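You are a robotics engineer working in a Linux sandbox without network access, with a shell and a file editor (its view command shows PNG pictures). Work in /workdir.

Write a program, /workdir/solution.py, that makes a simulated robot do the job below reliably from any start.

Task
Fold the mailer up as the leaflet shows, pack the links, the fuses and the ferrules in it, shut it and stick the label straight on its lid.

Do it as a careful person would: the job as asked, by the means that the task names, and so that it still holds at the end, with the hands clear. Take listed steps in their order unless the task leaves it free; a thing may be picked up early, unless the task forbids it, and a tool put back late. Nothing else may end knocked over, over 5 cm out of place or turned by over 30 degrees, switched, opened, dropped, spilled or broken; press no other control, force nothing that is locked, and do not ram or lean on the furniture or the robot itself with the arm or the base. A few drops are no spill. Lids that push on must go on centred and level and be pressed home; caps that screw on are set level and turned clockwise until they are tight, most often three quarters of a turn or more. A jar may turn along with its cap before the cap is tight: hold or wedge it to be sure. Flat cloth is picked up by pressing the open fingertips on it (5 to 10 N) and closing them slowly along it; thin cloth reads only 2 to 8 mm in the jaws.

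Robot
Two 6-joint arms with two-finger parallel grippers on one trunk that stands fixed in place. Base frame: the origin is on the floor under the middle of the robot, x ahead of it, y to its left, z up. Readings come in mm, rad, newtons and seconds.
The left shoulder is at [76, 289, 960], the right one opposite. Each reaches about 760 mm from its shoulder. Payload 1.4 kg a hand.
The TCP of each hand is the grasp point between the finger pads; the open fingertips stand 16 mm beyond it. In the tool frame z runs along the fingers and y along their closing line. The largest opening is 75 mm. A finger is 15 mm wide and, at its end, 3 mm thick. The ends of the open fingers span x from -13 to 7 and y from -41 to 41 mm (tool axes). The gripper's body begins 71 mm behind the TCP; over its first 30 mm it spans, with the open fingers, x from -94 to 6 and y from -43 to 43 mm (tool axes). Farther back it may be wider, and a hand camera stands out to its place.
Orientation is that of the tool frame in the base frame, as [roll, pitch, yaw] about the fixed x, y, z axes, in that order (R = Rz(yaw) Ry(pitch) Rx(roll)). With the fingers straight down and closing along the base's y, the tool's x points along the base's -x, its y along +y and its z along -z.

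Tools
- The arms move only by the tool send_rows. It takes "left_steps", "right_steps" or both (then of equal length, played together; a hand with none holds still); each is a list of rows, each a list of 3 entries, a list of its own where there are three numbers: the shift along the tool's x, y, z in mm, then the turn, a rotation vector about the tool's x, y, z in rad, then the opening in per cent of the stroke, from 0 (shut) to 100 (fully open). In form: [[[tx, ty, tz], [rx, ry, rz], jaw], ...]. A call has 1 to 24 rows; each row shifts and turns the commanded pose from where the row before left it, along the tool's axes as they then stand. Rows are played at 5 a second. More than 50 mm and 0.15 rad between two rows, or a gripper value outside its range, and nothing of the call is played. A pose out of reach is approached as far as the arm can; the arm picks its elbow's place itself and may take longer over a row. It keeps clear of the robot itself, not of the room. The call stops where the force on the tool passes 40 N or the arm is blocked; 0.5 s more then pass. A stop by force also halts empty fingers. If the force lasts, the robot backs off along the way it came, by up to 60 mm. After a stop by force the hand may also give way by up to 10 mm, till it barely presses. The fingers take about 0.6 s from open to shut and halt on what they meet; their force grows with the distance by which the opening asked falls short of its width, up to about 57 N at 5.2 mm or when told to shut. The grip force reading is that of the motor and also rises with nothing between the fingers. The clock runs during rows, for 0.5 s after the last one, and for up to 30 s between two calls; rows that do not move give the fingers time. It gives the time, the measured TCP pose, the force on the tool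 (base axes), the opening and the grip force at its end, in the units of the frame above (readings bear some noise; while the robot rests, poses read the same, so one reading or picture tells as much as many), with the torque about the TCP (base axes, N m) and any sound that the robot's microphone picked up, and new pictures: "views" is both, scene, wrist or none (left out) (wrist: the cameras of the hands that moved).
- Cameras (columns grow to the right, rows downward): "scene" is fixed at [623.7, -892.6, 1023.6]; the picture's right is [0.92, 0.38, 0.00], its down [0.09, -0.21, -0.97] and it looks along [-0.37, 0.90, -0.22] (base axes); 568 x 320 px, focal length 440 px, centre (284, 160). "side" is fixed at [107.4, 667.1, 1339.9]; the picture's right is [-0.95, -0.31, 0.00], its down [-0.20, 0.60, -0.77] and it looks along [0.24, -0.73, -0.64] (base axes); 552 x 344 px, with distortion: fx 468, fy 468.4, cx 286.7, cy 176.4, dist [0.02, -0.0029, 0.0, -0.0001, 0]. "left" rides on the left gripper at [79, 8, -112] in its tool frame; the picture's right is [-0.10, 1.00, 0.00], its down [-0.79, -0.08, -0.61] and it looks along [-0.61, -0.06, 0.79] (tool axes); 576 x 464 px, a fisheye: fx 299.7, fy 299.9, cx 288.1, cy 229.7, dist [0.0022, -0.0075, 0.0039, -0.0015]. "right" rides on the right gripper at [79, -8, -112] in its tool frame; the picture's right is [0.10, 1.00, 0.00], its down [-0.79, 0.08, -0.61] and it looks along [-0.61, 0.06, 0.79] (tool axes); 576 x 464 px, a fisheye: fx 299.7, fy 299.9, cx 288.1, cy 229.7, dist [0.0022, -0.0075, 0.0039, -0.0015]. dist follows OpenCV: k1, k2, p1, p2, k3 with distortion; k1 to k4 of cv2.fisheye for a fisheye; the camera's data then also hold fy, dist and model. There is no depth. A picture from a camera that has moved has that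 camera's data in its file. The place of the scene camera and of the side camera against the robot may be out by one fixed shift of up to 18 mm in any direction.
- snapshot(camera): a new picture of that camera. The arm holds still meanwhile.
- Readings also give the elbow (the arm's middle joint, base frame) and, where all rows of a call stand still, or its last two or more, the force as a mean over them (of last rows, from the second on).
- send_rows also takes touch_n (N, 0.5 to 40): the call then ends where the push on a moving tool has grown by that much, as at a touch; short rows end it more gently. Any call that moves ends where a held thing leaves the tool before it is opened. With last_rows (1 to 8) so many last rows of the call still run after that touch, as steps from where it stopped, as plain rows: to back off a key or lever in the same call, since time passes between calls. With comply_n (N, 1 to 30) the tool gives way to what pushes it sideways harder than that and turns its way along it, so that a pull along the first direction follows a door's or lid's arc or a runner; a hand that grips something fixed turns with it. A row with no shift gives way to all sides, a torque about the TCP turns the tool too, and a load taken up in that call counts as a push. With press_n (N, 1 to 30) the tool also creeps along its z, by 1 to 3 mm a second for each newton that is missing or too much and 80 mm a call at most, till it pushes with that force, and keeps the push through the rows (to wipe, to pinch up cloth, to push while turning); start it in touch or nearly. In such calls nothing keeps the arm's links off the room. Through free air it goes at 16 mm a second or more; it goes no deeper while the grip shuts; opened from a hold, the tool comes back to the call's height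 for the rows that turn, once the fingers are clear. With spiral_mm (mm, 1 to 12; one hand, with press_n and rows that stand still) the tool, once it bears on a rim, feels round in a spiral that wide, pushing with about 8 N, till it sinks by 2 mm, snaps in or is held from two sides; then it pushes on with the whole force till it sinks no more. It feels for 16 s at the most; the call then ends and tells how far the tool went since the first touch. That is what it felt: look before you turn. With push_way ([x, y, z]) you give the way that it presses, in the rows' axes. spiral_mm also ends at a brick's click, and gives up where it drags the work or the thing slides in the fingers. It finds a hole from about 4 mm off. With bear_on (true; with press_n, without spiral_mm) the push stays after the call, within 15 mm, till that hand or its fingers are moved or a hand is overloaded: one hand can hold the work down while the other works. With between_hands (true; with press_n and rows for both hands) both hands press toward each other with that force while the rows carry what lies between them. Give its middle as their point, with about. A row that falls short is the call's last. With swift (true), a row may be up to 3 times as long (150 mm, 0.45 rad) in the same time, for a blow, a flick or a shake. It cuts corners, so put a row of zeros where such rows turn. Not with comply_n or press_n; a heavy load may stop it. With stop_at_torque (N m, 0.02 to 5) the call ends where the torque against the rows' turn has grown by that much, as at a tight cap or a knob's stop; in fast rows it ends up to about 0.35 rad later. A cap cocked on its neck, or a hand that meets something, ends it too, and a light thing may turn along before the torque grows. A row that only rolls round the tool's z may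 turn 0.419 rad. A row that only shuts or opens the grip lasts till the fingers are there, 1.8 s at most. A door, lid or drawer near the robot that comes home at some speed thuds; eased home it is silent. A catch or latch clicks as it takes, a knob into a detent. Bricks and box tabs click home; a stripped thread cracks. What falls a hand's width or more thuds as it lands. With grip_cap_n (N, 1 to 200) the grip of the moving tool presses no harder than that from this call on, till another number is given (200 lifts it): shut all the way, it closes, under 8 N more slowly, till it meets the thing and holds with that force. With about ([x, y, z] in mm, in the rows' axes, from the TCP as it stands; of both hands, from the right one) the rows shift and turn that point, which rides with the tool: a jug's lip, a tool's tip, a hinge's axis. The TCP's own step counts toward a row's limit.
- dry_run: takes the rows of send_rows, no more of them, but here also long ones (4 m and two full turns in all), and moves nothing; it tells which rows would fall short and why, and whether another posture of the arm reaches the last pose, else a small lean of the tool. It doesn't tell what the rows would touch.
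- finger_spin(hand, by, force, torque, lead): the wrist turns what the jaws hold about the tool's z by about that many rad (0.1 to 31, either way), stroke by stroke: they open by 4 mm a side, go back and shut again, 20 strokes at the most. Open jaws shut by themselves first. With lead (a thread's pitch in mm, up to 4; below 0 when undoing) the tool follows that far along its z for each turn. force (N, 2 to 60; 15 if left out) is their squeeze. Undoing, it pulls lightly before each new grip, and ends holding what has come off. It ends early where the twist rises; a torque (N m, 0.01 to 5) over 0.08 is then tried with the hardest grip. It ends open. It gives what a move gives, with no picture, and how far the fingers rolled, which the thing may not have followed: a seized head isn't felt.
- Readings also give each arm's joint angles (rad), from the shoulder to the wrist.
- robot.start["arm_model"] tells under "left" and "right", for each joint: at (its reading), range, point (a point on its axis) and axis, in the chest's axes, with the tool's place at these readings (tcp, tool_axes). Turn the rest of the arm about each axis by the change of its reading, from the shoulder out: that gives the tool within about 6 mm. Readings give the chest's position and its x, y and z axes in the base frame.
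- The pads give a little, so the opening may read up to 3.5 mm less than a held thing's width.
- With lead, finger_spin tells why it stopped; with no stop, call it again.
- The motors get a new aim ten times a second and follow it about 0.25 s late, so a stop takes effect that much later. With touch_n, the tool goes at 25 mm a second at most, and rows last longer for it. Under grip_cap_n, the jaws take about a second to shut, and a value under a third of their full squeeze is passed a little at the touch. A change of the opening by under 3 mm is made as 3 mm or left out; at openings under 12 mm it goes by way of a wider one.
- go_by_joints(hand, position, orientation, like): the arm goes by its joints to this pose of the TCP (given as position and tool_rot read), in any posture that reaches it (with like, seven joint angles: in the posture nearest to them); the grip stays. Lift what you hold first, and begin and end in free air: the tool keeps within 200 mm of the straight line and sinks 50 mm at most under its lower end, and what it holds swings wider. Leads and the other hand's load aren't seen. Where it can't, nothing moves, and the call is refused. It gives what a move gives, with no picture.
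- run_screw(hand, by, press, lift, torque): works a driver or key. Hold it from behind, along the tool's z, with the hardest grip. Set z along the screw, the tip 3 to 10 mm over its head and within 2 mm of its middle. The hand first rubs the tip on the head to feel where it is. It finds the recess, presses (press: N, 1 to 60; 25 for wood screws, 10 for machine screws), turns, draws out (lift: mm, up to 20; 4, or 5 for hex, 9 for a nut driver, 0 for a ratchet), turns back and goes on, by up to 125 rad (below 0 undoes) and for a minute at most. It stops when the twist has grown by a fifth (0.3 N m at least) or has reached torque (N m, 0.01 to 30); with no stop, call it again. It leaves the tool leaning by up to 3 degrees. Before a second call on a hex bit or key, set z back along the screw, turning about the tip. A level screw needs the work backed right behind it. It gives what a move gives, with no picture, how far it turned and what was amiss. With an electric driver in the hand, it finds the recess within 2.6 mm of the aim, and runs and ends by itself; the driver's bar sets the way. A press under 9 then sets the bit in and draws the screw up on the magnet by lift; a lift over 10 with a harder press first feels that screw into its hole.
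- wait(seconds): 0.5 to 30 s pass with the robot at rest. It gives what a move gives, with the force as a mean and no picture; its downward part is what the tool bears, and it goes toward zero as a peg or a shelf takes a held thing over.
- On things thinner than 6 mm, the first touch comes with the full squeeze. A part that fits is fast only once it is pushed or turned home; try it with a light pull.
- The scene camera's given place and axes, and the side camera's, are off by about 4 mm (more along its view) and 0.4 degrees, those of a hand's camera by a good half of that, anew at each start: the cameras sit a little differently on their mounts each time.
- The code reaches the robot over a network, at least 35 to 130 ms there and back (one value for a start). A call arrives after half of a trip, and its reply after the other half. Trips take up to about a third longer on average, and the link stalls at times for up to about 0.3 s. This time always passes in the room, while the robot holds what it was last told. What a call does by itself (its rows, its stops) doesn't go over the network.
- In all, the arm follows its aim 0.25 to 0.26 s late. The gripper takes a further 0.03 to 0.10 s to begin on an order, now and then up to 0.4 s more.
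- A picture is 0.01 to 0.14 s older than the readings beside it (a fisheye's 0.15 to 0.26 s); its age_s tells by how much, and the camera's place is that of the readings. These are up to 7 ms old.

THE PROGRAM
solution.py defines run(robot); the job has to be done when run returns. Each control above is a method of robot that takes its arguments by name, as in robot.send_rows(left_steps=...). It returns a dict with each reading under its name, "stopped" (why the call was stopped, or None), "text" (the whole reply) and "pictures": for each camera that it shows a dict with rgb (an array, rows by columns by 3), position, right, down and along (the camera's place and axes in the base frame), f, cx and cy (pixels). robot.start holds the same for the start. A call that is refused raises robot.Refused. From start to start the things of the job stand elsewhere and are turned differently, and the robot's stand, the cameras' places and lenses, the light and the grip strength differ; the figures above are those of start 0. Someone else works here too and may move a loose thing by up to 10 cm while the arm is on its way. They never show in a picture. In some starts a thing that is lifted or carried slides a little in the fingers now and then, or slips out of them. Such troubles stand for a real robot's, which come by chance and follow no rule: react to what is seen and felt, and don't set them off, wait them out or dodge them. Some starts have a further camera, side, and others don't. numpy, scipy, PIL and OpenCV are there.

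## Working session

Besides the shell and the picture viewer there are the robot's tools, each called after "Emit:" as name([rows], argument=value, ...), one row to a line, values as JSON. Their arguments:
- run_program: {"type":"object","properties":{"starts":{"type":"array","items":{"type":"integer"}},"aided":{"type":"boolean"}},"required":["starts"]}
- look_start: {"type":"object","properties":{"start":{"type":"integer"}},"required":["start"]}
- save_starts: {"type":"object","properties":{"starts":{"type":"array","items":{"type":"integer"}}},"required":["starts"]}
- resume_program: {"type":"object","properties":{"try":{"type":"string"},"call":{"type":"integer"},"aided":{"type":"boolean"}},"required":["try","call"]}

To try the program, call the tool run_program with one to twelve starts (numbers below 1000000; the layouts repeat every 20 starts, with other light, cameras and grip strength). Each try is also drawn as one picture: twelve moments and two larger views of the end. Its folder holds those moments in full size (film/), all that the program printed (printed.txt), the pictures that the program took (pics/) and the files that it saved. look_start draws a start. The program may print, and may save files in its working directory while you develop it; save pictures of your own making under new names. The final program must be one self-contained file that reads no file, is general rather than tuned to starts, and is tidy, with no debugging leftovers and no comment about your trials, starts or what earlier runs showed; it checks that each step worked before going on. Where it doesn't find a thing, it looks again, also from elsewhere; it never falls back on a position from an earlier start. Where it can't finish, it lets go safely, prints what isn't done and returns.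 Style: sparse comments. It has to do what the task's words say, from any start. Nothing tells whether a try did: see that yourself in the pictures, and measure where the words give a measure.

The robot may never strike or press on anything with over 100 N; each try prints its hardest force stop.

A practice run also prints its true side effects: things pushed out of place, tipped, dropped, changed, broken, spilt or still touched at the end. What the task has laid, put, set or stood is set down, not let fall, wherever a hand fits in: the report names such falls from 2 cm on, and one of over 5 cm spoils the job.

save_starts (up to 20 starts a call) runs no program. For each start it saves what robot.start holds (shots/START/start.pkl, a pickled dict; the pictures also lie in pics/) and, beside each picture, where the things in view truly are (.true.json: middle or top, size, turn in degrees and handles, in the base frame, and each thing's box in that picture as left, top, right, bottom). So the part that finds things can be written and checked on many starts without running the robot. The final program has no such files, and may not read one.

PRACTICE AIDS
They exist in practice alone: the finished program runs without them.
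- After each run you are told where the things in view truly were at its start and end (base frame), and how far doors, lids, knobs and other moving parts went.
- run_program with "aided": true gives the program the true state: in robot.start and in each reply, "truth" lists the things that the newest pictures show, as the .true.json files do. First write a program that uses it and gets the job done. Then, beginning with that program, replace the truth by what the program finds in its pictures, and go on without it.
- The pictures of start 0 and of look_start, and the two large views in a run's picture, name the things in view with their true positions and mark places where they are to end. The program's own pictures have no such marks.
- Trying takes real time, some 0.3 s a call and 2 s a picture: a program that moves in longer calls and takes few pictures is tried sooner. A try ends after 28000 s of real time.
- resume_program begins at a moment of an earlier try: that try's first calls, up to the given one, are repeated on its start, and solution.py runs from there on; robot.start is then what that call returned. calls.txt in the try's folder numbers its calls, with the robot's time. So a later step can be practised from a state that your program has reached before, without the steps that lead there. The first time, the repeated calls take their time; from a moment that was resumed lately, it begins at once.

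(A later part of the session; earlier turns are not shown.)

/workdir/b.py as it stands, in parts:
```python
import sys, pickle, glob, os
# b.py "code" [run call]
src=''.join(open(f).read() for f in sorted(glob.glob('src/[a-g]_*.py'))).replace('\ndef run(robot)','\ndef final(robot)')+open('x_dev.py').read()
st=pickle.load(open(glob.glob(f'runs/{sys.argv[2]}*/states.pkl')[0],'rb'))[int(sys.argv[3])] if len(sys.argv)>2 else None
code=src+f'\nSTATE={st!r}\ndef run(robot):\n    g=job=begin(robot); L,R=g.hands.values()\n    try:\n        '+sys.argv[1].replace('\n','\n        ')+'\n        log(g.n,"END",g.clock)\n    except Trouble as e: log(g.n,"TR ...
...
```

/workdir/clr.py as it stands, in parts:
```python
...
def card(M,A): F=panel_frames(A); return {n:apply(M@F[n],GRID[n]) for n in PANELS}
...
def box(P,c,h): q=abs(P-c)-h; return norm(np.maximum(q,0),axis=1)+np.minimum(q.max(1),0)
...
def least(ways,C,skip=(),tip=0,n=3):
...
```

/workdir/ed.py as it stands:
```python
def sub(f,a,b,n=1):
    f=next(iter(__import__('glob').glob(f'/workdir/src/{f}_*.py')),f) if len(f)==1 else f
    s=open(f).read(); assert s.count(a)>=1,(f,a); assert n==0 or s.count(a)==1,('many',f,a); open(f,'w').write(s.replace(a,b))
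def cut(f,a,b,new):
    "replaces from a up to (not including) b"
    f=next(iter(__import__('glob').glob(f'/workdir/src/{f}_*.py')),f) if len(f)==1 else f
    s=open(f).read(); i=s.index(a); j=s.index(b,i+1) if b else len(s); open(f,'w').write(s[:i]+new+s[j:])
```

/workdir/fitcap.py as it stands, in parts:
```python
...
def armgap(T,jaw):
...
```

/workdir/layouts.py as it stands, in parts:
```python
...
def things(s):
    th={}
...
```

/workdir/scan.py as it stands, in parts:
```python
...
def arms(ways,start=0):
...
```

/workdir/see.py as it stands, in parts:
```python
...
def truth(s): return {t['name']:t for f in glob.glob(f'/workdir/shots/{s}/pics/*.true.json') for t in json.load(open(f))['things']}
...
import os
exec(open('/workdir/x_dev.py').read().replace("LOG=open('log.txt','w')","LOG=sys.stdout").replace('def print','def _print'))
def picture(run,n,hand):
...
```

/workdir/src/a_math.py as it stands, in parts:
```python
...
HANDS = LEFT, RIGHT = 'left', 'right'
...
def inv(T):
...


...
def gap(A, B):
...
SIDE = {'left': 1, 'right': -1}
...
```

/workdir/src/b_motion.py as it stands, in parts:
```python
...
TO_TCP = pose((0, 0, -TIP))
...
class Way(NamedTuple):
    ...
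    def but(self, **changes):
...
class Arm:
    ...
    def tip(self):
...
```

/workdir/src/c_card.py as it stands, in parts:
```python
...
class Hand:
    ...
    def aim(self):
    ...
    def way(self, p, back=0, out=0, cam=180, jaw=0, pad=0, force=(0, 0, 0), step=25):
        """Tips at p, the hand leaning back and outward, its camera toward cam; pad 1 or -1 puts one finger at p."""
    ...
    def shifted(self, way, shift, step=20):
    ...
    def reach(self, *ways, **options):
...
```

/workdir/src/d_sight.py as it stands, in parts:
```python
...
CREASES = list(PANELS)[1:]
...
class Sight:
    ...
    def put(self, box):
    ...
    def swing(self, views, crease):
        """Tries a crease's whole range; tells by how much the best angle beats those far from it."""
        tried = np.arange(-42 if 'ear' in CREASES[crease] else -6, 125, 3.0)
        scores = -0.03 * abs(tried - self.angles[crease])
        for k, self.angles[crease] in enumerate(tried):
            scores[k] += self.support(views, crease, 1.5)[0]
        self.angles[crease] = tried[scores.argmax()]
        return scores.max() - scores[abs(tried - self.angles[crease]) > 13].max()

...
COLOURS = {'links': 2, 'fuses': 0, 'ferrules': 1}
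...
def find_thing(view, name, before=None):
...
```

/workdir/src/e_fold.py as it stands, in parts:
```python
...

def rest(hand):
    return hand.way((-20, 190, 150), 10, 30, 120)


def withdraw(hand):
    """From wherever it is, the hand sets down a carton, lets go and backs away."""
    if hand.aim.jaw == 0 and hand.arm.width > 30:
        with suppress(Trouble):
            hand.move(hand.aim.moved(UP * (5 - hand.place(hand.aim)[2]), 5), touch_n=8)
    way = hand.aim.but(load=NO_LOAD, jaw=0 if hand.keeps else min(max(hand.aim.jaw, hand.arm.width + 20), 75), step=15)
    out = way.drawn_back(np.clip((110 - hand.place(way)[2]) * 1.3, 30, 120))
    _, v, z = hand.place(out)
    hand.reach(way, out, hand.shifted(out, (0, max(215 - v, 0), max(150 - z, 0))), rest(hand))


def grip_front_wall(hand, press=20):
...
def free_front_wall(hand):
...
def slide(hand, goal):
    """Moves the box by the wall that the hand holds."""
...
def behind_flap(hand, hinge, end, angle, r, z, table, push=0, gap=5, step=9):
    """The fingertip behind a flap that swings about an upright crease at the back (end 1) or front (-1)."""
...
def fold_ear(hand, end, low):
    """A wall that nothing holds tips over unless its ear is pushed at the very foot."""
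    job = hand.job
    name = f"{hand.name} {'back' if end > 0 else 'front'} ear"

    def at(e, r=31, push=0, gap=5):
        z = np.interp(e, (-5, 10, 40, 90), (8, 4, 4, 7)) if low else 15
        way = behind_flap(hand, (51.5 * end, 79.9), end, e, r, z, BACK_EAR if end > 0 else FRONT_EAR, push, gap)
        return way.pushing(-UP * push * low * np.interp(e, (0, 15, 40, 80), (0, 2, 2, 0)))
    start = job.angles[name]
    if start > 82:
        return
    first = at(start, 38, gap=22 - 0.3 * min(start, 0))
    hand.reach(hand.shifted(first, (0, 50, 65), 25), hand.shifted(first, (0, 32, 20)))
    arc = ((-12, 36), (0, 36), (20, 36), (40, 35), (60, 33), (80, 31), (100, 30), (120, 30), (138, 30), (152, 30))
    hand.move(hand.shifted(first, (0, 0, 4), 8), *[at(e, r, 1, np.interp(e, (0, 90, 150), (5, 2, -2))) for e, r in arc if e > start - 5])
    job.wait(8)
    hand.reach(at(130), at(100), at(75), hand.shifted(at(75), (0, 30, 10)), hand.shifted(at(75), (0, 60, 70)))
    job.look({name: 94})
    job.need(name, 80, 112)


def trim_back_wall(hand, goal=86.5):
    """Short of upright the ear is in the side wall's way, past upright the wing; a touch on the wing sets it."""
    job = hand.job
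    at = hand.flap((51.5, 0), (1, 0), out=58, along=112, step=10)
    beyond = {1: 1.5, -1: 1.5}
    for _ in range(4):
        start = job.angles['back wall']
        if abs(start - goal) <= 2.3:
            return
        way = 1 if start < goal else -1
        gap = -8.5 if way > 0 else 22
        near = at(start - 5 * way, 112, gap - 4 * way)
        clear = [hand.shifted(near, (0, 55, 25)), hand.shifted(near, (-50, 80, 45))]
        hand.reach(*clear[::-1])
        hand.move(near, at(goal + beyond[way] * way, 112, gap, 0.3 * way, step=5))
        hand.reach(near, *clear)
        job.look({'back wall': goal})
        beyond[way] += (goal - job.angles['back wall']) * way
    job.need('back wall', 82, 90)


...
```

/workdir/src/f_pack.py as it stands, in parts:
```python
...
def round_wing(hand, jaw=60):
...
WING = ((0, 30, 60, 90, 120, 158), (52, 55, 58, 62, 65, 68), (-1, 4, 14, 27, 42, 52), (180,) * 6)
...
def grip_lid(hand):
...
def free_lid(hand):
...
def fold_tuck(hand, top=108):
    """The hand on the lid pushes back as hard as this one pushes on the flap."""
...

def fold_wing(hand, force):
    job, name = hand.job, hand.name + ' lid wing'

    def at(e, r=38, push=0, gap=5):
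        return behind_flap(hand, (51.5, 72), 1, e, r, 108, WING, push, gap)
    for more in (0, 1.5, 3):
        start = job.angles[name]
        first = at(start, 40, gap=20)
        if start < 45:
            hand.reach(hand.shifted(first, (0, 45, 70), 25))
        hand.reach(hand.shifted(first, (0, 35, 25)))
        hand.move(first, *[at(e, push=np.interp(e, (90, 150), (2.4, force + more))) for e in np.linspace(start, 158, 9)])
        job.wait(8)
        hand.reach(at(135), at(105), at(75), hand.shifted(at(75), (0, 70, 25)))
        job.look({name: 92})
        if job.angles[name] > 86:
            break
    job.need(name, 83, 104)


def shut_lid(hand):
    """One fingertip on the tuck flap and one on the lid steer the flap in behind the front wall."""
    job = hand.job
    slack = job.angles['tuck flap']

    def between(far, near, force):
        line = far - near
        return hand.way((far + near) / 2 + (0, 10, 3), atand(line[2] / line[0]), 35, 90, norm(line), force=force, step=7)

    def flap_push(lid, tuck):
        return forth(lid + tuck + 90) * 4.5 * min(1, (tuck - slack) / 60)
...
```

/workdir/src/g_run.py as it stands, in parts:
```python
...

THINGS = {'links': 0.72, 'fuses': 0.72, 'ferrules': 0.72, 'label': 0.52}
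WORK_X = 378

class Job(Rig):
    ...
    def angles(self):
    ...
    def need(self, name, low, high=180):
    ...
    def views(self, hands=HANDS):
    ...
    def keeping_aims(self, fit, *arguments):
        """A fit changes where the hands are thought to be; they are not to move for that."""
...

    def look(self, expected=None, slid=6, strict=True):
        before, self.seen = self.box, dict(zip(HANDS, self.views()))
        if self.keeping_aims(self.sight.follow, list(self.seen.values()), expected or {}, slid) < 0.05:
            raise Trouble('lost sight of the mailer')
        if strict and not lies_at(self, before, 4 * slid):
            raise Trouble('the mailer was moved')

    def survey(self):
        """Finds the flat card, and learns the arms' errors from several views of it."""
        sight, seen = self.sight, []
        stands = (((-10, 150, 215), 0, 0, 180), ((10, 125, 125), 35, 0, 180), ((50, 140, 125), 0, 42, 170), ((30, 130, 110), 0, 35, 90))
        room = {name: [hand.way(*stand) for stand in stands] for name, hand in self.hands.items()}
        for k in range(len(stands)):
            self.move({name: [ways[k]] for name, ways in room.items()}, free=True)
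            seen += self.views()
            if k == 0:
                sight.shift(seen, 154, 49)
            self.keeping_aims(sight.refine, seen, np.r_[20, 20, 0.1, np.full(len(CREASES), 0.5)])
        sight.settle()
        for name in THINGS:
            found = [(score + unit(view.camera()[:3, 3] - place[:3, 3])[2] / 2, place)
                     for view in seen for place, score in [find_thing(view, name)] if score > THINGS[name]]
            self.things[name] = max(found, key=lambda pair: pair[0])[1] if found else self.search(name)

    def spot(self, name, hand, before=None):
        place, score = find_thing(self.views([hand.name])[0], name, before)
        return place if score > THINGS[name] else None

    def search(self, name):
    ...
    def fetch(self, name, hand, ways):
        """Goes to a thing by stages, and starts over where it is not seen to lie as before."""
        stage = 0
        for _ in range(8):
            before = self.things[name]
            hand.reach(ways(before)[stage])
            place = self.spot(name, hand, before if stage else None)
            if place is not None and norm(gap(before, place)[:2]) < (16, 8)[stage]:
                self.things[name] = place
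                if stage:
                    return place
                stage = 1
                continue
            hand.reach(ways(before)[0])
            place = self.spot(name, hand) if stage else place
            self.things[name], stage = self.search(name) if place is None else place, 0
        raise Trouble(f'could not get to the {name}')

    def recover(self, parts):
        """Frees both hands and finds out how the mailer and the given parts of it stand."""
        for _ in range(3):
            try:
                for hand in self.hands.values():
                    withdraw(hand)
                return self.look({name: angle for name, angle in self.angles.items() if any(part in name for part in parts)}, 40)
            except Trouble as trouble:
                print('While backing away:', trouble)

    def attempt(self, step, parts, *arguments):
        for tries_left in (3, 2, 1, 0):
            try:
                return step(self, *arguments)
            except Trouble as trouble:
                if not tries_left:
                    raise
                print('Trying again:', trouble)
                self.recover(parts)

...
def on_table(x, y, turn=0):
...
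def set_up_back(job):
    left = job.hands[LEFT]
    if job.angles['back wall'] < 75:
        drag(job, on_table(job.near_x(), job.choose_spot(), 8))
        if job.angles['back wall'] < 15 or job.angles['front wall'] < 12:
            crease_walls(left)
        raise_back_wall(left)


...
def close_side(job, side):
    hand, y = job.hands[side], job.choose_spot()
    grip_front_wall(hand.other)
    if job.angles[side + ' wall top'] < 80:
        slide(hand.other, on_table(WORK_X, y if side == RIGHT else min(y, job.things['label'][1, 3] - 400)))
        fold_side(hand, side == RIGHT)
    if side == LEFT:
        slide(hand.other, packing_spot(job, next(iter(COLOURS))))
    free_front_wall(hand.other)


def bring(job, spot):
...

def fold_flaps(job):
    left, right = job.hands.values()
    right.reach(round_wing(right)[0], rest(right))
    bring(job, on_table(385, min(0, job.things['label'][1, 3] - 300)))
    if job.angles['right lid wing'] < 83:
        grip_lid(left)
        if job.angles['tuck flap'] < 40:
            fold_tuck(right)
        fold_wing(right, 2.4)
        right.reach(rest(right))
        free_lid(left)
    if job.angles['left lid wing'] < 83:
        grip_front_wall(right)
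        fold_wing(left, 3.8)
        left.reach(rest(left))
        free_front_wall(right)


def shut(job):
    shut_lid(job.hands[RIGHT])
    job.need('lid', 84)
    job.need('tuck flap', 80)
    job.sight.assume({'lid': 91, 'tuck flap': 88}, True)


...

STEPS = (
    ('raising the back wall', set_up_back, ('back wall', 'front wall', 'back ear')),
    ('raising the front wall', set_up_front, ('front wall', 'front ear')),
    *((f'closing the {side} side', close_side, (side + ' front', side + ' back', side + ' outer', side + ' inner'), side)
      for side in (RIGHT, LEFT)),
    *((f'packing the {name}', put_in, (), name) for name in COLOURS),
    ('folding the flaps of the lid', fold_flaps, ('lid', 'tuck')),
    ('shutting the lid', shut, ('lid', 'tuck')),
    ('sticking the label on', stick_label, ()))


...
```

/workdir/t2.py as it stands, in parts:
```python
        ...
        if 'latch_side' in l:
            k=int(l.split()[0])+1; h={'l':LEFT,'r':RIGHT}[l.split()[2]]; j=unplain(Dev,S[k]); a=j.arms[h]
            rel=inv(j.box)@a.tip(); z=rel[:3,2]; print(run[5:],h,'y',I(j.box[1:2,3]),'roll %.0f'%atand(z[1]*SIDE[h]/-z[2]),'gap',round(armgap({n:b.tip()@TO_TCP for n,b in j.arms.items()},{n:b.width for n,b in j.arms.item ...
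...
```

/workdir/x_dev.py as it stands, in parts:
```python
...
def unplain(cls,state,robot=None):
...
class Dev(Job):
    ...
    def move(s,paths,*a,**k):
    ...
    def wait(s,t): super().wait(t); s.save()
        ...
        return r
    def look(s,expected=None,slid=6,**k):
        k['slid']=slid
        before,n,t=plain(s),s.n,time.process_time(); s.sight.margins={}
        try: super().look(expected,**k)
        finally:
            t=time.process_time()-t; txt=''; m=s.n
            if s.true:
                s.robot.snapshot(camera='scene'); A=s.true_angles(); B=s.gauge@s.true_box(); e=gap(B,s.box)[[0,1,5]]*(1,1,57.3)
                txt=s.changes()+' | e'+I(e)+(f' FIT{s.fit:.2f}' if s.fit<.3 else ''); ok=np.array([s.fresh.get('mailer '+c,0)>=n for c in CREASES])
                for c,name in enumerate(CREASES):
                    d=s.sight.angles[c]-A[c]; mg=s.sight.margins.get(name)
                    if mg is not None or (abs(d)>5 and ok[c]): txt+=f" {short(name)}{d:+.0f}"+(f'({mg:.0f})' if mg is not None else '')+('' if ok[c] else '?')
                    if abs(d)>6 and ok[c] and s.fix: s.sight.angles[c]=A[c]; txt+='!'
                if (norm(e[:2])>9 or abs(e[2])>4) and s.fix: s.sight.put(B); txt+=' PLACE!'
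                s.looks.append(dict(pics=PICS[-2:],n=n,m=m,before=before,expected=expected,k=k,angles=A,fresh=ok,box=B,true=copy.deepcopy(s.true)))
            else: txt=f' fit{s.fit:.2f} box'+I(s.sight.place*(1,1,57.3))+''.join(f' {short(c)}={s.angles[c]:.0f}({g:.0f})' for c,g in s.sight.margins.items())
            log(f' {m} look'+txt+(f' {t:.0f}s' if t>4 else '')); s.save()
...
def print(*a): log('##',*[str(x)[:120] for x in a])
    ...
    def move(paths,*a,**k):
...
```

```bash
cd /workdir; sed -i 's/k=int(l.split()\[0\])+1;/k=min(x for x in S if x>int(l.split()[0]));/' t2.py; ./r t2.py
```

```text
106_start3 right y 60 roll 11 gap 9
106_start3 left y 7 roll 10 gap 14
106_start6 right y 12 roll 13 gap 16
106_start6 left y 11 roll 12 gap 16
112_start22 right y -12 roll 12 gap 9
112_start22 left y -107 roll 10 gap -2
112_start28 right y 1 roll 12 gap 19
112_start28 left y -2 roll 11 gap 16
112_start29 right y -71 roll 13 gap 29
112_start29 left y -138 roll 12 gap -5
112_start37 right y 2 roll 13 gap 17
112_start37 left y 2 roll 11 gap 13
-138 0 48 32 (-7, (3, 7)) Rfinger/Rwall top:8 Rmotor/tuck:33 Rpalm/Rwall top:36
-100 0 48 32 (-4, (3, 7)) Rfinger/Rwall top:8 Rmotor/tuck:27 Rpalm/Rwall top:36
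-60 0 48 32 (1, (3, 7)) Rfinger/Rwall top:8 Rmotor/tuck:26 Rpalm/Rwall top:36
-20 0 48 32 (6, (3, 7)) Rfinger/Rwall top:8 Rmotor/tuck:27 Rpalm/Rwall top:36
-138 -10 48 32 (8, (3, 7)) Rfinger/Rinner:8 Rmotor/tuck:26 Rpalm/Rwall top:36
-138 10 48 32 (-18, (3, 7)) Rfinger/Rwall top:8 Rmotor/Rwing:28 Rpalm/Rwall top:36
-138 0 55 32 (8, (3, 7)) Rfinger/Rwall top:2 Rmotor/Rwing:28 Rpalm/Rwall top:33
-138 0 55 42 (17, (3, 7)) Rfinger/Rwall top:-4 Rmotor/Rwing:30 Rpalm/Rwall top:40
-138 0 60 42 (28, (3, 7)) Rfinger/Rinner:-7 Rmotor/Rwing:30 rtable:30
-138 0 48 42 (2, (3, 7)) Rfinger/Rwall top:1 Rmotor/Rwing:39 Rpalm/tuck:41
```

```bash
cd /workdir; cat > t2.py <<'EOF'
from see import *
print([ (k,*map(int,truth(k)['label']['centre'][:2])) for k in sorted(range(20),key=lambda k:truth(k)['label']['centre'][1])])
import clr
from fitcap import armgap
j=unplain(Dev,pickle.load(open('runs/112_start29/states.pkl','rb'))[233]); rel=inv(j.box)@j.arms[LEFT].tip()
for y,yaw,out,v,z in [(-138,0,48,32,51),(-138,0,54,28,51),(-138,0,54,32,55),(-138,0,56,28,54),(-138,0,60,24,54),(-138,-5,54,28,52)]:
    j.sight.put(on_table(369,y,yaw)); w=j.hands[RIGHT].way((-51.5,v,z),0,out,90,0)
    print(y,yaw,out,v,z,armgap({LEFT:j.box@rel@TO_TCP,RIGHT:w.T@TO_TCP},{LEFT:16,RIGHT:2}),clr.least({RIGHT:w},clr.card(j.box,j.angles),('front wall',)),'|',
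      clr.least({RIGHT:w},clr.card(j.box,{'front wall':89,'back wall':89}),('front wall','ear')))
EOF
./r t2.py; python3 - <<'EOF'
from ed import *
sub('g',"""        slide(hand.other, on_table(WORK_X, y if side == RIGHT else min(y, job.things['label'][1, 3] - 400)))
""","""        y = y if side == RIGHT else min(y, job.things['label'][1, 3] - 400)
        slide(hand.other, on_table(WORK_X, y, y / 16 * (y * SIDE[side] < 0)))
""")
EOF
time ./r dry.py 9 2 13 11
```

```text
[(9, 498, 264), (15, 451, 272), (2, 396, 298), (7, 486, 326), (0, 397, 340), (1, 393, 342), (13, 433, 360), (10, 377, 363), (4, 474, 366), (11, 378, 376), (18, 484, 376), (19, 385, 390), (3, 377, 401), (5, 442, 405), (14, 485, 410), (6, 403, 416), (12, 494, 417), (16, 441, 424), (8, 445, 427), (17, 446, 469)]
-138 0 48 32 51 (-7, (3, 7)) Rfinger/Rwall top:8 Rmotor/tuck:33 Rpalm/Rwall top:36 | Rmotor/tuck:34 Rpalm/lid:42 Rfinger/bottom:45
-138 0 54 28 51 (2, (3, 7)) Rfinger/Rwall top:5 Rmotor/Rwing:29 Rpalm/Rwall top:31 | Rmotor/Rwing:28 Rpalm/lid:42 Rcamera/Rinner:44
-138 0 54 32 55 (5, (3, 7)) Rfinger/Rwall top:6 Rmotor/Rwing:33 Rpalm/Rwall top:36 | Rmotor/Rwing:31 Rpalm/lid:42 Rcamera/Rinner:48
-138 0 56 28 54 (5, (3, 7)) Rfinger/Rwall top:6 Rmotor/Rwing:29 Rpalm/Rwall top:32 | Rmotor/Rwing:27 Rcamera/Rinner:41 Rpalm/lid:42
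-138 0 60 24 54 (10, (3, 7)) Rfinger/Rwall top:4 Rmotor/Rwing:22 Rpalm/Rwall top:27 | Rmotor/Rwing:20 Rcamera/Rinner:30 rtable:33
-138 -5 54 28 52 (9, (3, 7)) Rfinger/Rwall top:6 Rpalm/Rwall top:31 Rmotor/Rwing:39 | Rmotor/Rwing:39 Rpalm/lid:42 Rcamera/Rinner:45Traceback (most recent call last):
  File "/workdir/dry.py", line 46, in <module>
    g=Fake(k); m=sys.modules['see']; whole(g)
                                     ~~~~~^^^
  File "<string>", line 119, in whole
  File "/workdir/dry.py", line 23, in survey
    sys.modules['see'].find_thing=lambda v,n:(keep[n],1); s.views=lambda *a:[0]; Job.survey(s)
                                                                                 ~~~~~~~~~~^^^
  File "<string>", line 1587, in survey
AttributeError: 'int' object has no attribute 'camera'

real	0m0.656s
user	0m0.788s
sys	0m0.027s
```

```bash
cd /workdir; cat > e1.py <<'EOF'
from ed import *
sub('d',"""        tried = np.arange(-42 if 'ear' in CREASES[crease] else -6, 125, 3.0)
""","""        name = CREASES[crease]
        tried = np.arange(-42 if 'ear' in name else -6, 94 if name == 'lid' else 113 if 'wing' in name else 125, 3.0)
""")
sub('e',"""def rest(hand):
    return hand.way((-20, 190, 150), 10, 30, 120)
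""","""def rest(hand, z=150):
    return hand.way((-20, 190, z), 10, 30, 120)
""")
sub('e',"""jaw=0 if hand.keeps else min(max(hand.aim.jaw, hand.arm.width + 20), 75), step=15)
""","""jaw=0 if hand.keeps else min(max(hand.aim.jaw, hand.arm.width + 30), 75), step=15)
""")
sub('e',"""    hand.reach(way, out, hand.shifted(out,""","""    hand.move(way.but(jaw=hand.aim.jaw), way, way)
    hand.reach(out, hand.shifted(out,""")
cut('e',"    start = job.angles[name]\n    if start > 82:","\n\ndef trim_back_wall","""    arc = ((-12, 36), (0, 36), (20, 36), (40, 35), (60, 33), (80, 31), (100, 30), (120, 30), (138, 30), (152, 30))
    for more in (0, 0.7, 1.4):
        start = job.angles[name]
        if start > 80:
            break
        first = at(start, 38, gap=22 - 0.3 * min(start, 0))
        hand.reach(hand.shifted(first, (0, 50, 65), 25), hand.shifted(first, (0, 32, 20)))
        hand.move(hand.shifted(first, (0, 0, 4), 8),
                  *[at(e, r, 1 + more, np.interp(e, (0, 90, 150), (5, 2, -2))) for e, r in arc if e > start - 5])
        job.wait(8)
        hand.reach(at(130), at(100), at(75), hand.shifted(at(75), (0, 30, 10)), hand.shifted(at(75), (0, 60, 70)))
        job.look({name: 94})
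    job.need(name, 78, 112)
""")
cut('f',"def fold_wing","\n\ndef shut_lid","""def fold_wing(hand):
    job, name = hand.job, hand.name + ' lid wing'

    def at(e, r=38, push=0, gap=5):
        return behind_flap(hand, (51.5, 72), 1, e, r, 108, WING, push, gap)
    for force in (3.8, 5.3, 6.8):
        start = max(job.angles[name] - 15, -5)
        first = at(start, 40, gap=20)
        if start < 45:
            hand.reach(hand.shifted(first, (0, 45, 70), 25))
        hand.reach(hand.shifted(first, (0, 35, 25)))
        hand.move(first, *[at(e, push=np.interp(e, (90, 150), (2.4, force))) for e in np.linspace(start, 158, 9)])
        job.wait(8)
        hand.reach(at(135), at(105), at(75), hand.shifted(at(75), (0, 70, 25)))
        job.look({name: 92})
        if job.angles[name] > 86:
            break
    job.need(name, 83, 104)
""")
sub('g',"THINGS = {'links': 0.72, 'fuses': 0.72, 'ferrules': 0.72, 'label': 0.52}\n","THINGS = (*COLOURS, 'label')\nCLEAR, FAINT = 0.47, 0.2\n")
sub('g',"""    def look(self, expected=None, slid=6, strict=True):
        before, self.seen = self.box, dict(zip(HANDS, self.views()))
        if self.keeping_aims(self.sight.follow, list(self.seen.values()), expected or {}, slid) < 0.05:""","""    def look(self, expected=None, slid=6, strict=True, earlier=()):
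        before, self.seen = self.box, dict(zip(HANDS, self.views()))
        if self.keeping_aims(self.sight.follow, [*self.seen.values(), *earlier], expected or {}, slid) < 0.05:""")
sub('g',"if score > THINGS[name]]","if score > CLEAR]")
sub('g',"""        place, score = find_thing(self.views([hand.name])[0], name, before)
        return place if score > THINGS[name] else None
""","""        \"\"\"Where a thing was before, a faint sight of it will do.\"\"\"
        place, score = find_thing(self.views([hand.name])[0], name, before)
        stayed = name in COLOURS and score > FAINT and before is not None and norm(gap(before, place)[:3]) < 8
        return place if stayed or score > CLEAR else None
""")
sub('g',"place = self.spot(name, hand, before if stage else None)","place = self.spot(name, hand, before)")
sub('g',"place = self.spot(name, hand) if stage else place","place = self.spot(name, hand, before) if stage else place")
cut('g',"    def recover","    def attempt",'''    def recover(self, creases):
        """Frees both hands and finds out, from two heights, how the mailer and the given creases stand."""
        for _ in range(3):
            try:
                for hand in self.hands.values():
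                    withdraw(hand)
                self.move({name: [rest(hand, 250)] for name, hand in self.hands.items()}, free=True)
                above = self.views()
                self.move({name: [rest(hand)] for name, hand in self.hands.items()}, free=True)
                return self.look({name: self.angles[name] for name in creases}, 40, False, above)
            except Trouble as trouble:
                print('While backing away:', trouble)

''')
sub('g',"def attempt(self, step, parts, *arguments)","def attempt(self, step, creases, *arguments)")
sub('g',"self.recover(parts)","self.recover(creases)")
cut('g',"def fold_flaps","def shut(job)",'''def lid_spot(job):
    return on_table(385, min(0, job.things['label'][1, 3] - 300))


def set_tuck(job):
    left, right = job.hands.values()
    if job.angles['tuck flap'] < 40:
        right.reach(round_wing(right)[0], rest(right))
        bring(job, lid_spot(job))
        grip_lid(left)
        fold_tuck(right)
        right.reach(rest(right))
        free_lid(left)


def set_wing(job, side):
    hand = job.hands[side]
    if job.angles[side + ' lid wing'] < 83:
        bring(job, lid_spot(job))
        grip_front_wall(hand.other)
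        fold_wing(hand)
        hand.reach(rest(hand))
        free_front_wall(hand.other)


''')
sub('g',"""def shut(job):
    shut_lid""","""def shut(job):
    if job.angles['lid'] < 84:
        shut_lid""")
cut('g',"STEPS = (","\n\n\ndef run","""STEPS = (
    ('raising the back wall', set_up_back, ('back wall', 'front wall', 'left back ear', 'right back ear')),
    ('raising the front wall', set_up_front, ('front wall', 'left front ear', 'right front ear')),
    *((f'closing the {side} side', close_side, [f'{side} {part}' for part in ('front ear', 'back ear', 'outer wall', 'inner wall')], side)
      for side in (RIGHT, LEFT)),
    *((f'packing the {name}', put_in, (), name) for name in COLOURS),
    ('folding the tuck flap', set_tuck, ('tuck flap',)),
    *((f'folding the {side} wing', set_wing, (side + ' lid wing',), side) for side in (RIGHT, LEFT)),
    ('shutting the lid', shut, ('lid', 'tuck flap')),
    ('sticking the label on', stick_label, ()))""")
sub('x_dev.py',"""    def look(s,expected=None,slid=6,**k):
        k['slid']=slid""","""    def look(s,expected=None,slid=6,strict=True,earlier=()):
        k=dict(slid=slid,strict=strict)""")
sub('x_dev.py',"super().look(expected,**k)","super().look(expected,earlier=earlier,**k)")
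sub('dry.py',"s.views=lambda *a:[0];","s.views=lambda *a:[type('V',(),{'camera':lambda s:np.eye(4)})()];")
sub('dry.py',"def look(s,expected=None,slid=6,**k)","def look(s,expected=None,slid=6,*a,**k)")
EOF
python3 e1.py; grep -n "def shut" -A8 src/g_run.py; time ./r dry.py 9 15 2 3 7
```

```text
220:def shut(job):
221-    if job.angles['lid'] < 84:
222-        shut_lid(job.hands[RIGHT])
223-    job.need('lid', 84)
224-    job.need('tuck flap', 80)
225-    job.sight.assume({'lid': 91, 'tuck flap': 88}, True)
226-
227-
228-def stick_label(job):
seconds 668.6
raise_back_wall Lfeeder 3 4@9 4@15 6@7
raise_front_wall Lslab 5 3@2 3@3 3@7 3@9 3@15
fold_ear Rslab 5 2@2 2@7 2@9 2@15 7@3
grip_lid Lfeeder 2 4@2 4@15
free_lid Lfeeder 2 4@2 4@15
crease_walls Lslab 2 -1@2 -1@3
fold_ear Rcarton 2 7@2 7@3
fold_tuck Lfeeder 1 8@2
set_tuck Lfeeder 1 8@2
fold_ear Lslab 1 2@3
real	0m15.058s
user	0m15.157s
sys	0m0.043s
```

```bash
cd /workdir
python3 b.py "g.fix=0; whole(g)"
```

```text
(no output)
```

Emit:
run_program(starts=[22,29,37], aided=true)

```text
start 22: the program ran to its end; ended at 781 s after 432 calls; force stops 1, the hardest at 40 N; side effects: none; picture: runs/113_start22/film.png
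truly, at the start (base frame, mm): mailer middle [270.0, -45.0, 721.0], turned -112.0 degrees; links middle [463.0, -273.0, 737.0], turned 3.0 degrees; mailer inside top [273.0, -46.0, 723.0], turned -112.0 degrees; fuses middle [467.0, -351.0, 737.0], turned 3.0 degrees; ferrules middle [470.0, -429.0, 737.0], turned 3.0 degrees; label middle [396.0, 298.0, 795.0], turned -91.0 degrees; mailer front wall middle [189.0, -13.0, 721.0], turned to 0.0 degrees (shut 90.0, open 0.0); mailer left outer wall middle [314.0, 66.0, 721.0], turned to -0.0 degrees (shut 90.0, open 0.0); mailer left front ear middle [228.0, 82.0, 721.0], turned to -0.0 degrees (shut 90.0, open 0.0); mailer back wall middle [351.0, -77.0, 721.0], turned to -0.0 degrees (shut 90.0, open 0.0); mailer left back ear middle [387.0, 19.0, 721.0], turned to 0.0 degrees (shut 90.0, open 0.0); mailer left wall top middle [328.0, 102.0, 721.0], turned to -0.0 degrees (shut 90.0, open 0.0); mailer right outer wall middle [226.0, -156.0, 721.0], turned to -0.0 degrees (shut 90.0, open 0.0); mailer right front ear middle [152.0, -109.0, 721.0], turned to -0.0 degrees (shut 90.0, open 0.0); mailer left inner wall middle [342.0, 137.0, 721.0], turned to -0.0 degrees (shut 90.0, open 0.0); mailer right back ear middle [311.0, -172.0, 721.0], turned to 0.0 degrees (shut 90.0, open 0.0)
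truly, at the end (base frame, mm): mailer middle [394.0, -5.0, 721.0], turned -89.0 degrees; links middle [400.0, -6.0, 731.0], turned 2.0 degrees; mailer inside top [398.0, -5.0, 723.0], turned -89.0 degrees; label middle [391.0, -26.0, 792.0], turned -89.0 degrees; mailer right wall top middle [395.0, -85.0, 793.0], turned to 86.2 degrees (shut 90.0, open 0.0); mailer left wall top middle [393.0, 75.0, 792.0], turned to 94.2 degrees (shut 90.0, open 0.0); mailer left outer wall middle [393.0, 78.0, 757.0], turned to 89.6 degrees (shut 90.0, open 0.0); label feeder middle [441.0, 297.0, 757.0], turned -91.0 degrees; mailer right outer wall middle [395.0, -89.0, 757.0], turned to 89.6 degrees (shut 90.0, open 0.0); mailer left front ear middle [364.0, 75.0, 756.0], turned to 89.5 degrees (shut 90.0, open 0.0); mailer right front ear middle [365.0, -86.0, 756.0], turned to 89.5 degrees (shut 90.0, open 0.0); mailer left lid wing middle [395.0, 67.0, 764.0], turned to 89.8 degrees (shut 90.0, open 0.0); mailer right lid wing middle [397.0, -76.0, 764.0], turned to 92.0 degrees (shut 90.0, open 0.0); mailer right inner wall middle [395.0, -81.0, 758.0], turned to 93.2 degrees (shut 90.0, open 0.0); mailer left inner wall middle [393.0, 71.0, 757.0], turned to 85.2 degrees (shut 90.0, open 0.0); mailer left back ear middle [421.0, 75.0, 755.0], turned to 89.5 degrees (shut 90.0, open 0.0)
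truly, parts that move: mailer front wall turns from 90 (shut) to 0 (open) degrees: 0 at the start, 0 to 151.5 on the way, 89.3 at the end; mailer left outer wall turns from 90 (shut) to 0 (open) degrees: -0 at the start, -0 to 90.4 on the way, 89.6 at the end; mailer left front ear turns from 90 (shut) to 0 (open) degrees: -0 at the start, -38.5 to 167.7 on the way, 89.5 at the end; mailer back wall turns from 90 (shut) to 0 (open) degrees: -0 at the start, -0.3 to 154.7 on the way, 91.1 at the end; mailer left back ear turns from 90 (shut) to 0 (open) degrees: 0 at the start, -51.7 to 165.2 on the way, 89.5 at the end; mailer left wall top turns from 90 (shut) to 0 (open) degrees: -0 at the start, -1.1 to 94.4 on the way, 94.2 at the end; mailer right outer wall turns from 90 (shut) to 0 (open) degrees: -0 at the start, -0.9 to 90.4 on the way, 89.6 at the end; mailer right front ear turns from 90 (shut) to 0 (open) degrees: -0 at the start, -38.5 to 167.1 on the way, 89.5 at the end

start 29: the program ran to its end; ended at 792 s after 421 calls; force stops 0; side effects: none; picture: runs/113_start29/film.png
truly, at the start (base frame, mm): mailer middle [366.0, -40.0, 721.0], turned -69.0 degrees; links middle [618.0, -279.0, 737.0], turned -8.0 degrees; mailer inside top [370.0, -39.0, 723.0], turned -69.0 degrees; fuses middle [607.0, -356.0, 737.0], turned -8.0 degrees; ferrules middle [595.0, -434.0, 737.0], turned -8.0 degrees; label middle [498.0, 264.0, 795.0], turned -92.0 degrees; mailer left front ear middle [249.0, 24.0, 721.0], turned to -0.0 degrees (shut 90.0, open 0.0); mailer left outer wall middle [323.0, 70.0, 721.0], turned to -0.0 degrees (shut 90.0, open 0.0); mailer left wall top middle [309.0, 107.0, 721.0], turned to 0.0 degrees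 (shut 90.0, open 0.0); mailer left inner wall middle [295.0, 142.0, 721.0], turned to 0.0 degrees (shut 90.0, open 0.0); mailer front wall middle [285.0, -72.0, 721.0], turned to 0.0 degrees (shut 90.0, open 0.0); mailer left back ear middle [409.0, 86.0, 721.0], turned to 0.0 degrees (shut 90.0, open 0.0); mailer right front ear middle [324.0, -167.0, 721.0], turned to -0.0 degrees (shut 90.0, open 0.0); mailer back wall middle [447.0, -9.0, 721.0], turned to 0.0 degrees (shut 90.0, open 0.0); mailer right wall top middle [423.0, -188.0, 721.0], turned to -0.0 degrees (shut 90.0, open 0.0); mailer right inner wall middle [437.0, -223.0, 721.0], turned to -0.0 degrees (shut 90.0, open 0.0)
truly, at the end (base frame, mm): mailer middle [370.0, -44.0, 721.0], turned -89.0 degrees; links middle [374.0, -44.0, 731.0], turned 1.0 degrees; mailer inside top [374.0, -44.0, 723.0], turned -89.0 degrees; fuses middle [372.0, -44.0, 747.0], turned 1.0 degrees; label middle [367.0, -65.0, 792.0], turned -90.0 degrees; mailer left wall top middle [369.0, 36.0, 793.0], turned to 89.3 degrees (shut 90.0, open 0.0); mailer right wall top middle [370.0, -124.0, 792.0], turned to 91.7 degrees (shut 90.0, open 0.0); mailer left outer wall middle [369.0, 40.0, 757.0], turned to 89.6 degrees (shut 90.0, open 0.0); mailer left front ear middle [340.0, 36.0, 756.0], turned to 89.5 degrees (shut 90.0, open 0.0); mailer left inner wall middle [369.0, 33.0, 758.0], turned to 90.1 degrees (shut 90.0, open 0.0); mailer left lid wing middle [371.0, 27.0, 764.0], turned to 93.8 degrees (shut 90.0, open 0.0); mailer right outer wall middle [370.0, -127.0, 757.0], turned to 89.6 degrees (shut 90.0, open 0.0); mailer right front ear middle [341.0, -124.0, 756.0], turned to 89.5 degrees (shut 90.0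, open 0.0); mailer right lid wing middle [372.0, -116.0, 764.0], turned to 89.2 degrees (shut 90.0, open 0.0); mailer left back ear middle [397.0, 37.0, 755.0], turned to 89.5 degrees (shut 90.0, open 0.0); mailer right inner wall middle [370.0, -120.0, 758.0], turned to 87.7 degrees (shut 90.0, open 0.0)
truly, parts that move: mailer left front ear turns from 90 (shut) to 0 (open) degrees: -0 at the start, -31.4 to 172 on the way, 89.5 at the end; mailer left outer wall turns from 90 (shut) to 0 (open) degrees: -0 at the start, -0 to 90.4 on the way, 89.6 at the end; mailer left wall top turns from 90 (shut) to 0 (open) degrees: 0 at the start, -0.8 to 89.5 on the way, 89.3 at the end; mailer left inner wall turns from 90 (shut) to 0 (open) degrees: 0 at the start, 0 to 125.1 on the way, 90.1 at the end; mailer front wall turns from 90 (shut) to 0 (open) degrees: 0 at the start, 0 to 149.7 on the way, 89.3 at the end; mailer left back ear turns from 90 (shut) to 0 (open) degrees: 0 at the start, -54.9 to 158.7 on the way, 89.5 at the end; mailer right front ear turns from 90 (shut) to 0 (open) degrees: -0 at the start, -31.4 to 172 on the way, 89.5 at the end; mailer back wall turns from 90 (shut) to 0 (open) degrees: 0 at the start, -0.4 to 156 on the way, 91.1 at the end

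start 37: the program ran to its end; ended at 778 s after 405 calls; force stops 0; side effects: none; picture: runs/113_start37/film.png
truly, at the start (base frame, mm): mailer middle [381.0, 100.0, 721.0], turned -63.0 degrees; links middle [594.0, -335.0, 737.0], turned -93.0 degrees; mailer inside top [385.0, 102.0, 723.0], turned -63.0 degrees; fuses middle [517.0, -331.0, 737.0], turned -93.0 degrees; ferrules middle [439.0, -327.0, 737.0], turned -93.0 degrees; label middle [446.0, 469.0, 795.0], turned -91.0 degrees; mailer left front ear middle [258.0, 152.0, 721.0], turned to -0.0 degrees (shut 90.0, open 0.0); mailer left outer wall middle [326.0, 205.0, 721.0], turned to -0.0 degrees (shut 90.0, open 0.0); mailer front wall middle [304.0, 60.0, 721.0], turned to 0.0 degrees (shut 90.0, open 0.0); mailer left wall top middle [309.0, 240.0, 721.0], turned to -0.0 degrees (shut 90.0, open 0.0); mailer left inner wall middle [291.0, 274.0, 721.0], turned to -0.0 degrees (shut 90.0, open 0.0); mailer left back ear middle [410.0, 230.0, 721.0], turned to 0.0 degrees (shut 90.0, open 0.0); mailer back wall middle [459.0, 140.0, 721.0], turned to -0.0 degrees (shut 90.0, open 0.0); mailer right front ear middle [352.0, -31.0, 721.0], turned to -0.0 degrees (shut 90.0, open 0.0); mailer right outer wall middle [436.0, -6.0, 721.0], turned to -0.0 degrees (shut 90.0, open 0.0); spares board middle [517.0, -323.0, 724.0], turned 177.0 degrees
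truly, at the end (base frame, mm): mailer middle [375.0, -15.0, 721.0], turned -91.0 degrees; links middle [387.0, -13.0, 731.0], turned -180.0 degrees; mailer inside top [379.0, -15.0, 723.0], turned -91.0 degrees; fuses middle [382.0, -14.0, 747.0], turned 180.0 degrees; ferrules middle [384.0, -15.0, 763.0], turned 179.0 degrees; label middle [370.0, -39.0, 792.0], turned -91.0 degrees; mailer right wall top middle [374.0, -95.0, 792.0], turned to 94.3 degrees (shut 90.0, open 0.0); mailer left wall top middle [377.0, 66.0, 792.0], turned to 94.3 degrees (shut 90.0, open 0.0); mailer right outer wall middle [374.0, -98.0, 757.0], turned to 89.6 degrees (shut 90.0, open 0.0); mailer right front ear middle [345.0, -94.0, 756.0], turned to 89.5 degrees (shut 90.0, open 0.0); mailer right lid wing middle [377.0, -85.0, 764.0], turned to 92.7 degrees (shut 90.0, open 0.0); mailer right inner wall middle [374.0, -91.0, 757.0], turned to 85.1 degrees (shut 90.0, open 0.0); mailer left outer wall middle [377.0, 69.0, 757.0], turned to 89.6 degrees (shut 90.0, open 0.0); mailer left front ear middle [347.0, 66.0, 756.0], turned to 89.5 degrees (shut 90.0, open 0.0); mailer left lid wing middle [379.0, 57.0, 764.0], turned to 91.5 degrees (shut 90.0, open 0.0); mailer right back ear middle [402.0, -95.0, 755.0], turned to 89.5 degrees (shut 90.0, open 0.0)
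truly, parts that move: mailer left front ear turns from 90 (shut) to 0 (open) degrees: -0 at the start, -39 to 172 on the way, 89.5 at the end; mailer left outer wall turns from 90 (shut) to 0 (open) degrees: -0 at the start, -0 to 90.4 on the way, 89.6 at the end; mailer front wall turns from 90 (shut) to 0 (open) degrees: 0 at the start, 0 to 151.7 on the way, 89.3 at the end; mailer left wall top turns from 90 (shut) to 0 (open) degrees: -0 at the start, -0.8 to 94.9 on the way, 94.3 at the end; mailer left inner wall turns from 90 (shut) to 0 (open) degrees: -0 at the start, -0 to 125 on the way, 85.1 at the end; mailer left back ear turns from 90 (shut) to 0 (open) degrees: 0 at the start, -53.4 to 155.4 on the way, 89.5 at the end; mailer back wall turns from 90 (shut) to 0 (open) degrees: -0 at the start, -1.7 to 155.6 on the way, 91.1 at the end; mailer right front ear turns from 90 (shut) to 0 (open) degrees: -0 at the start, -39 to 172 on the way, 89.5 at the end
```

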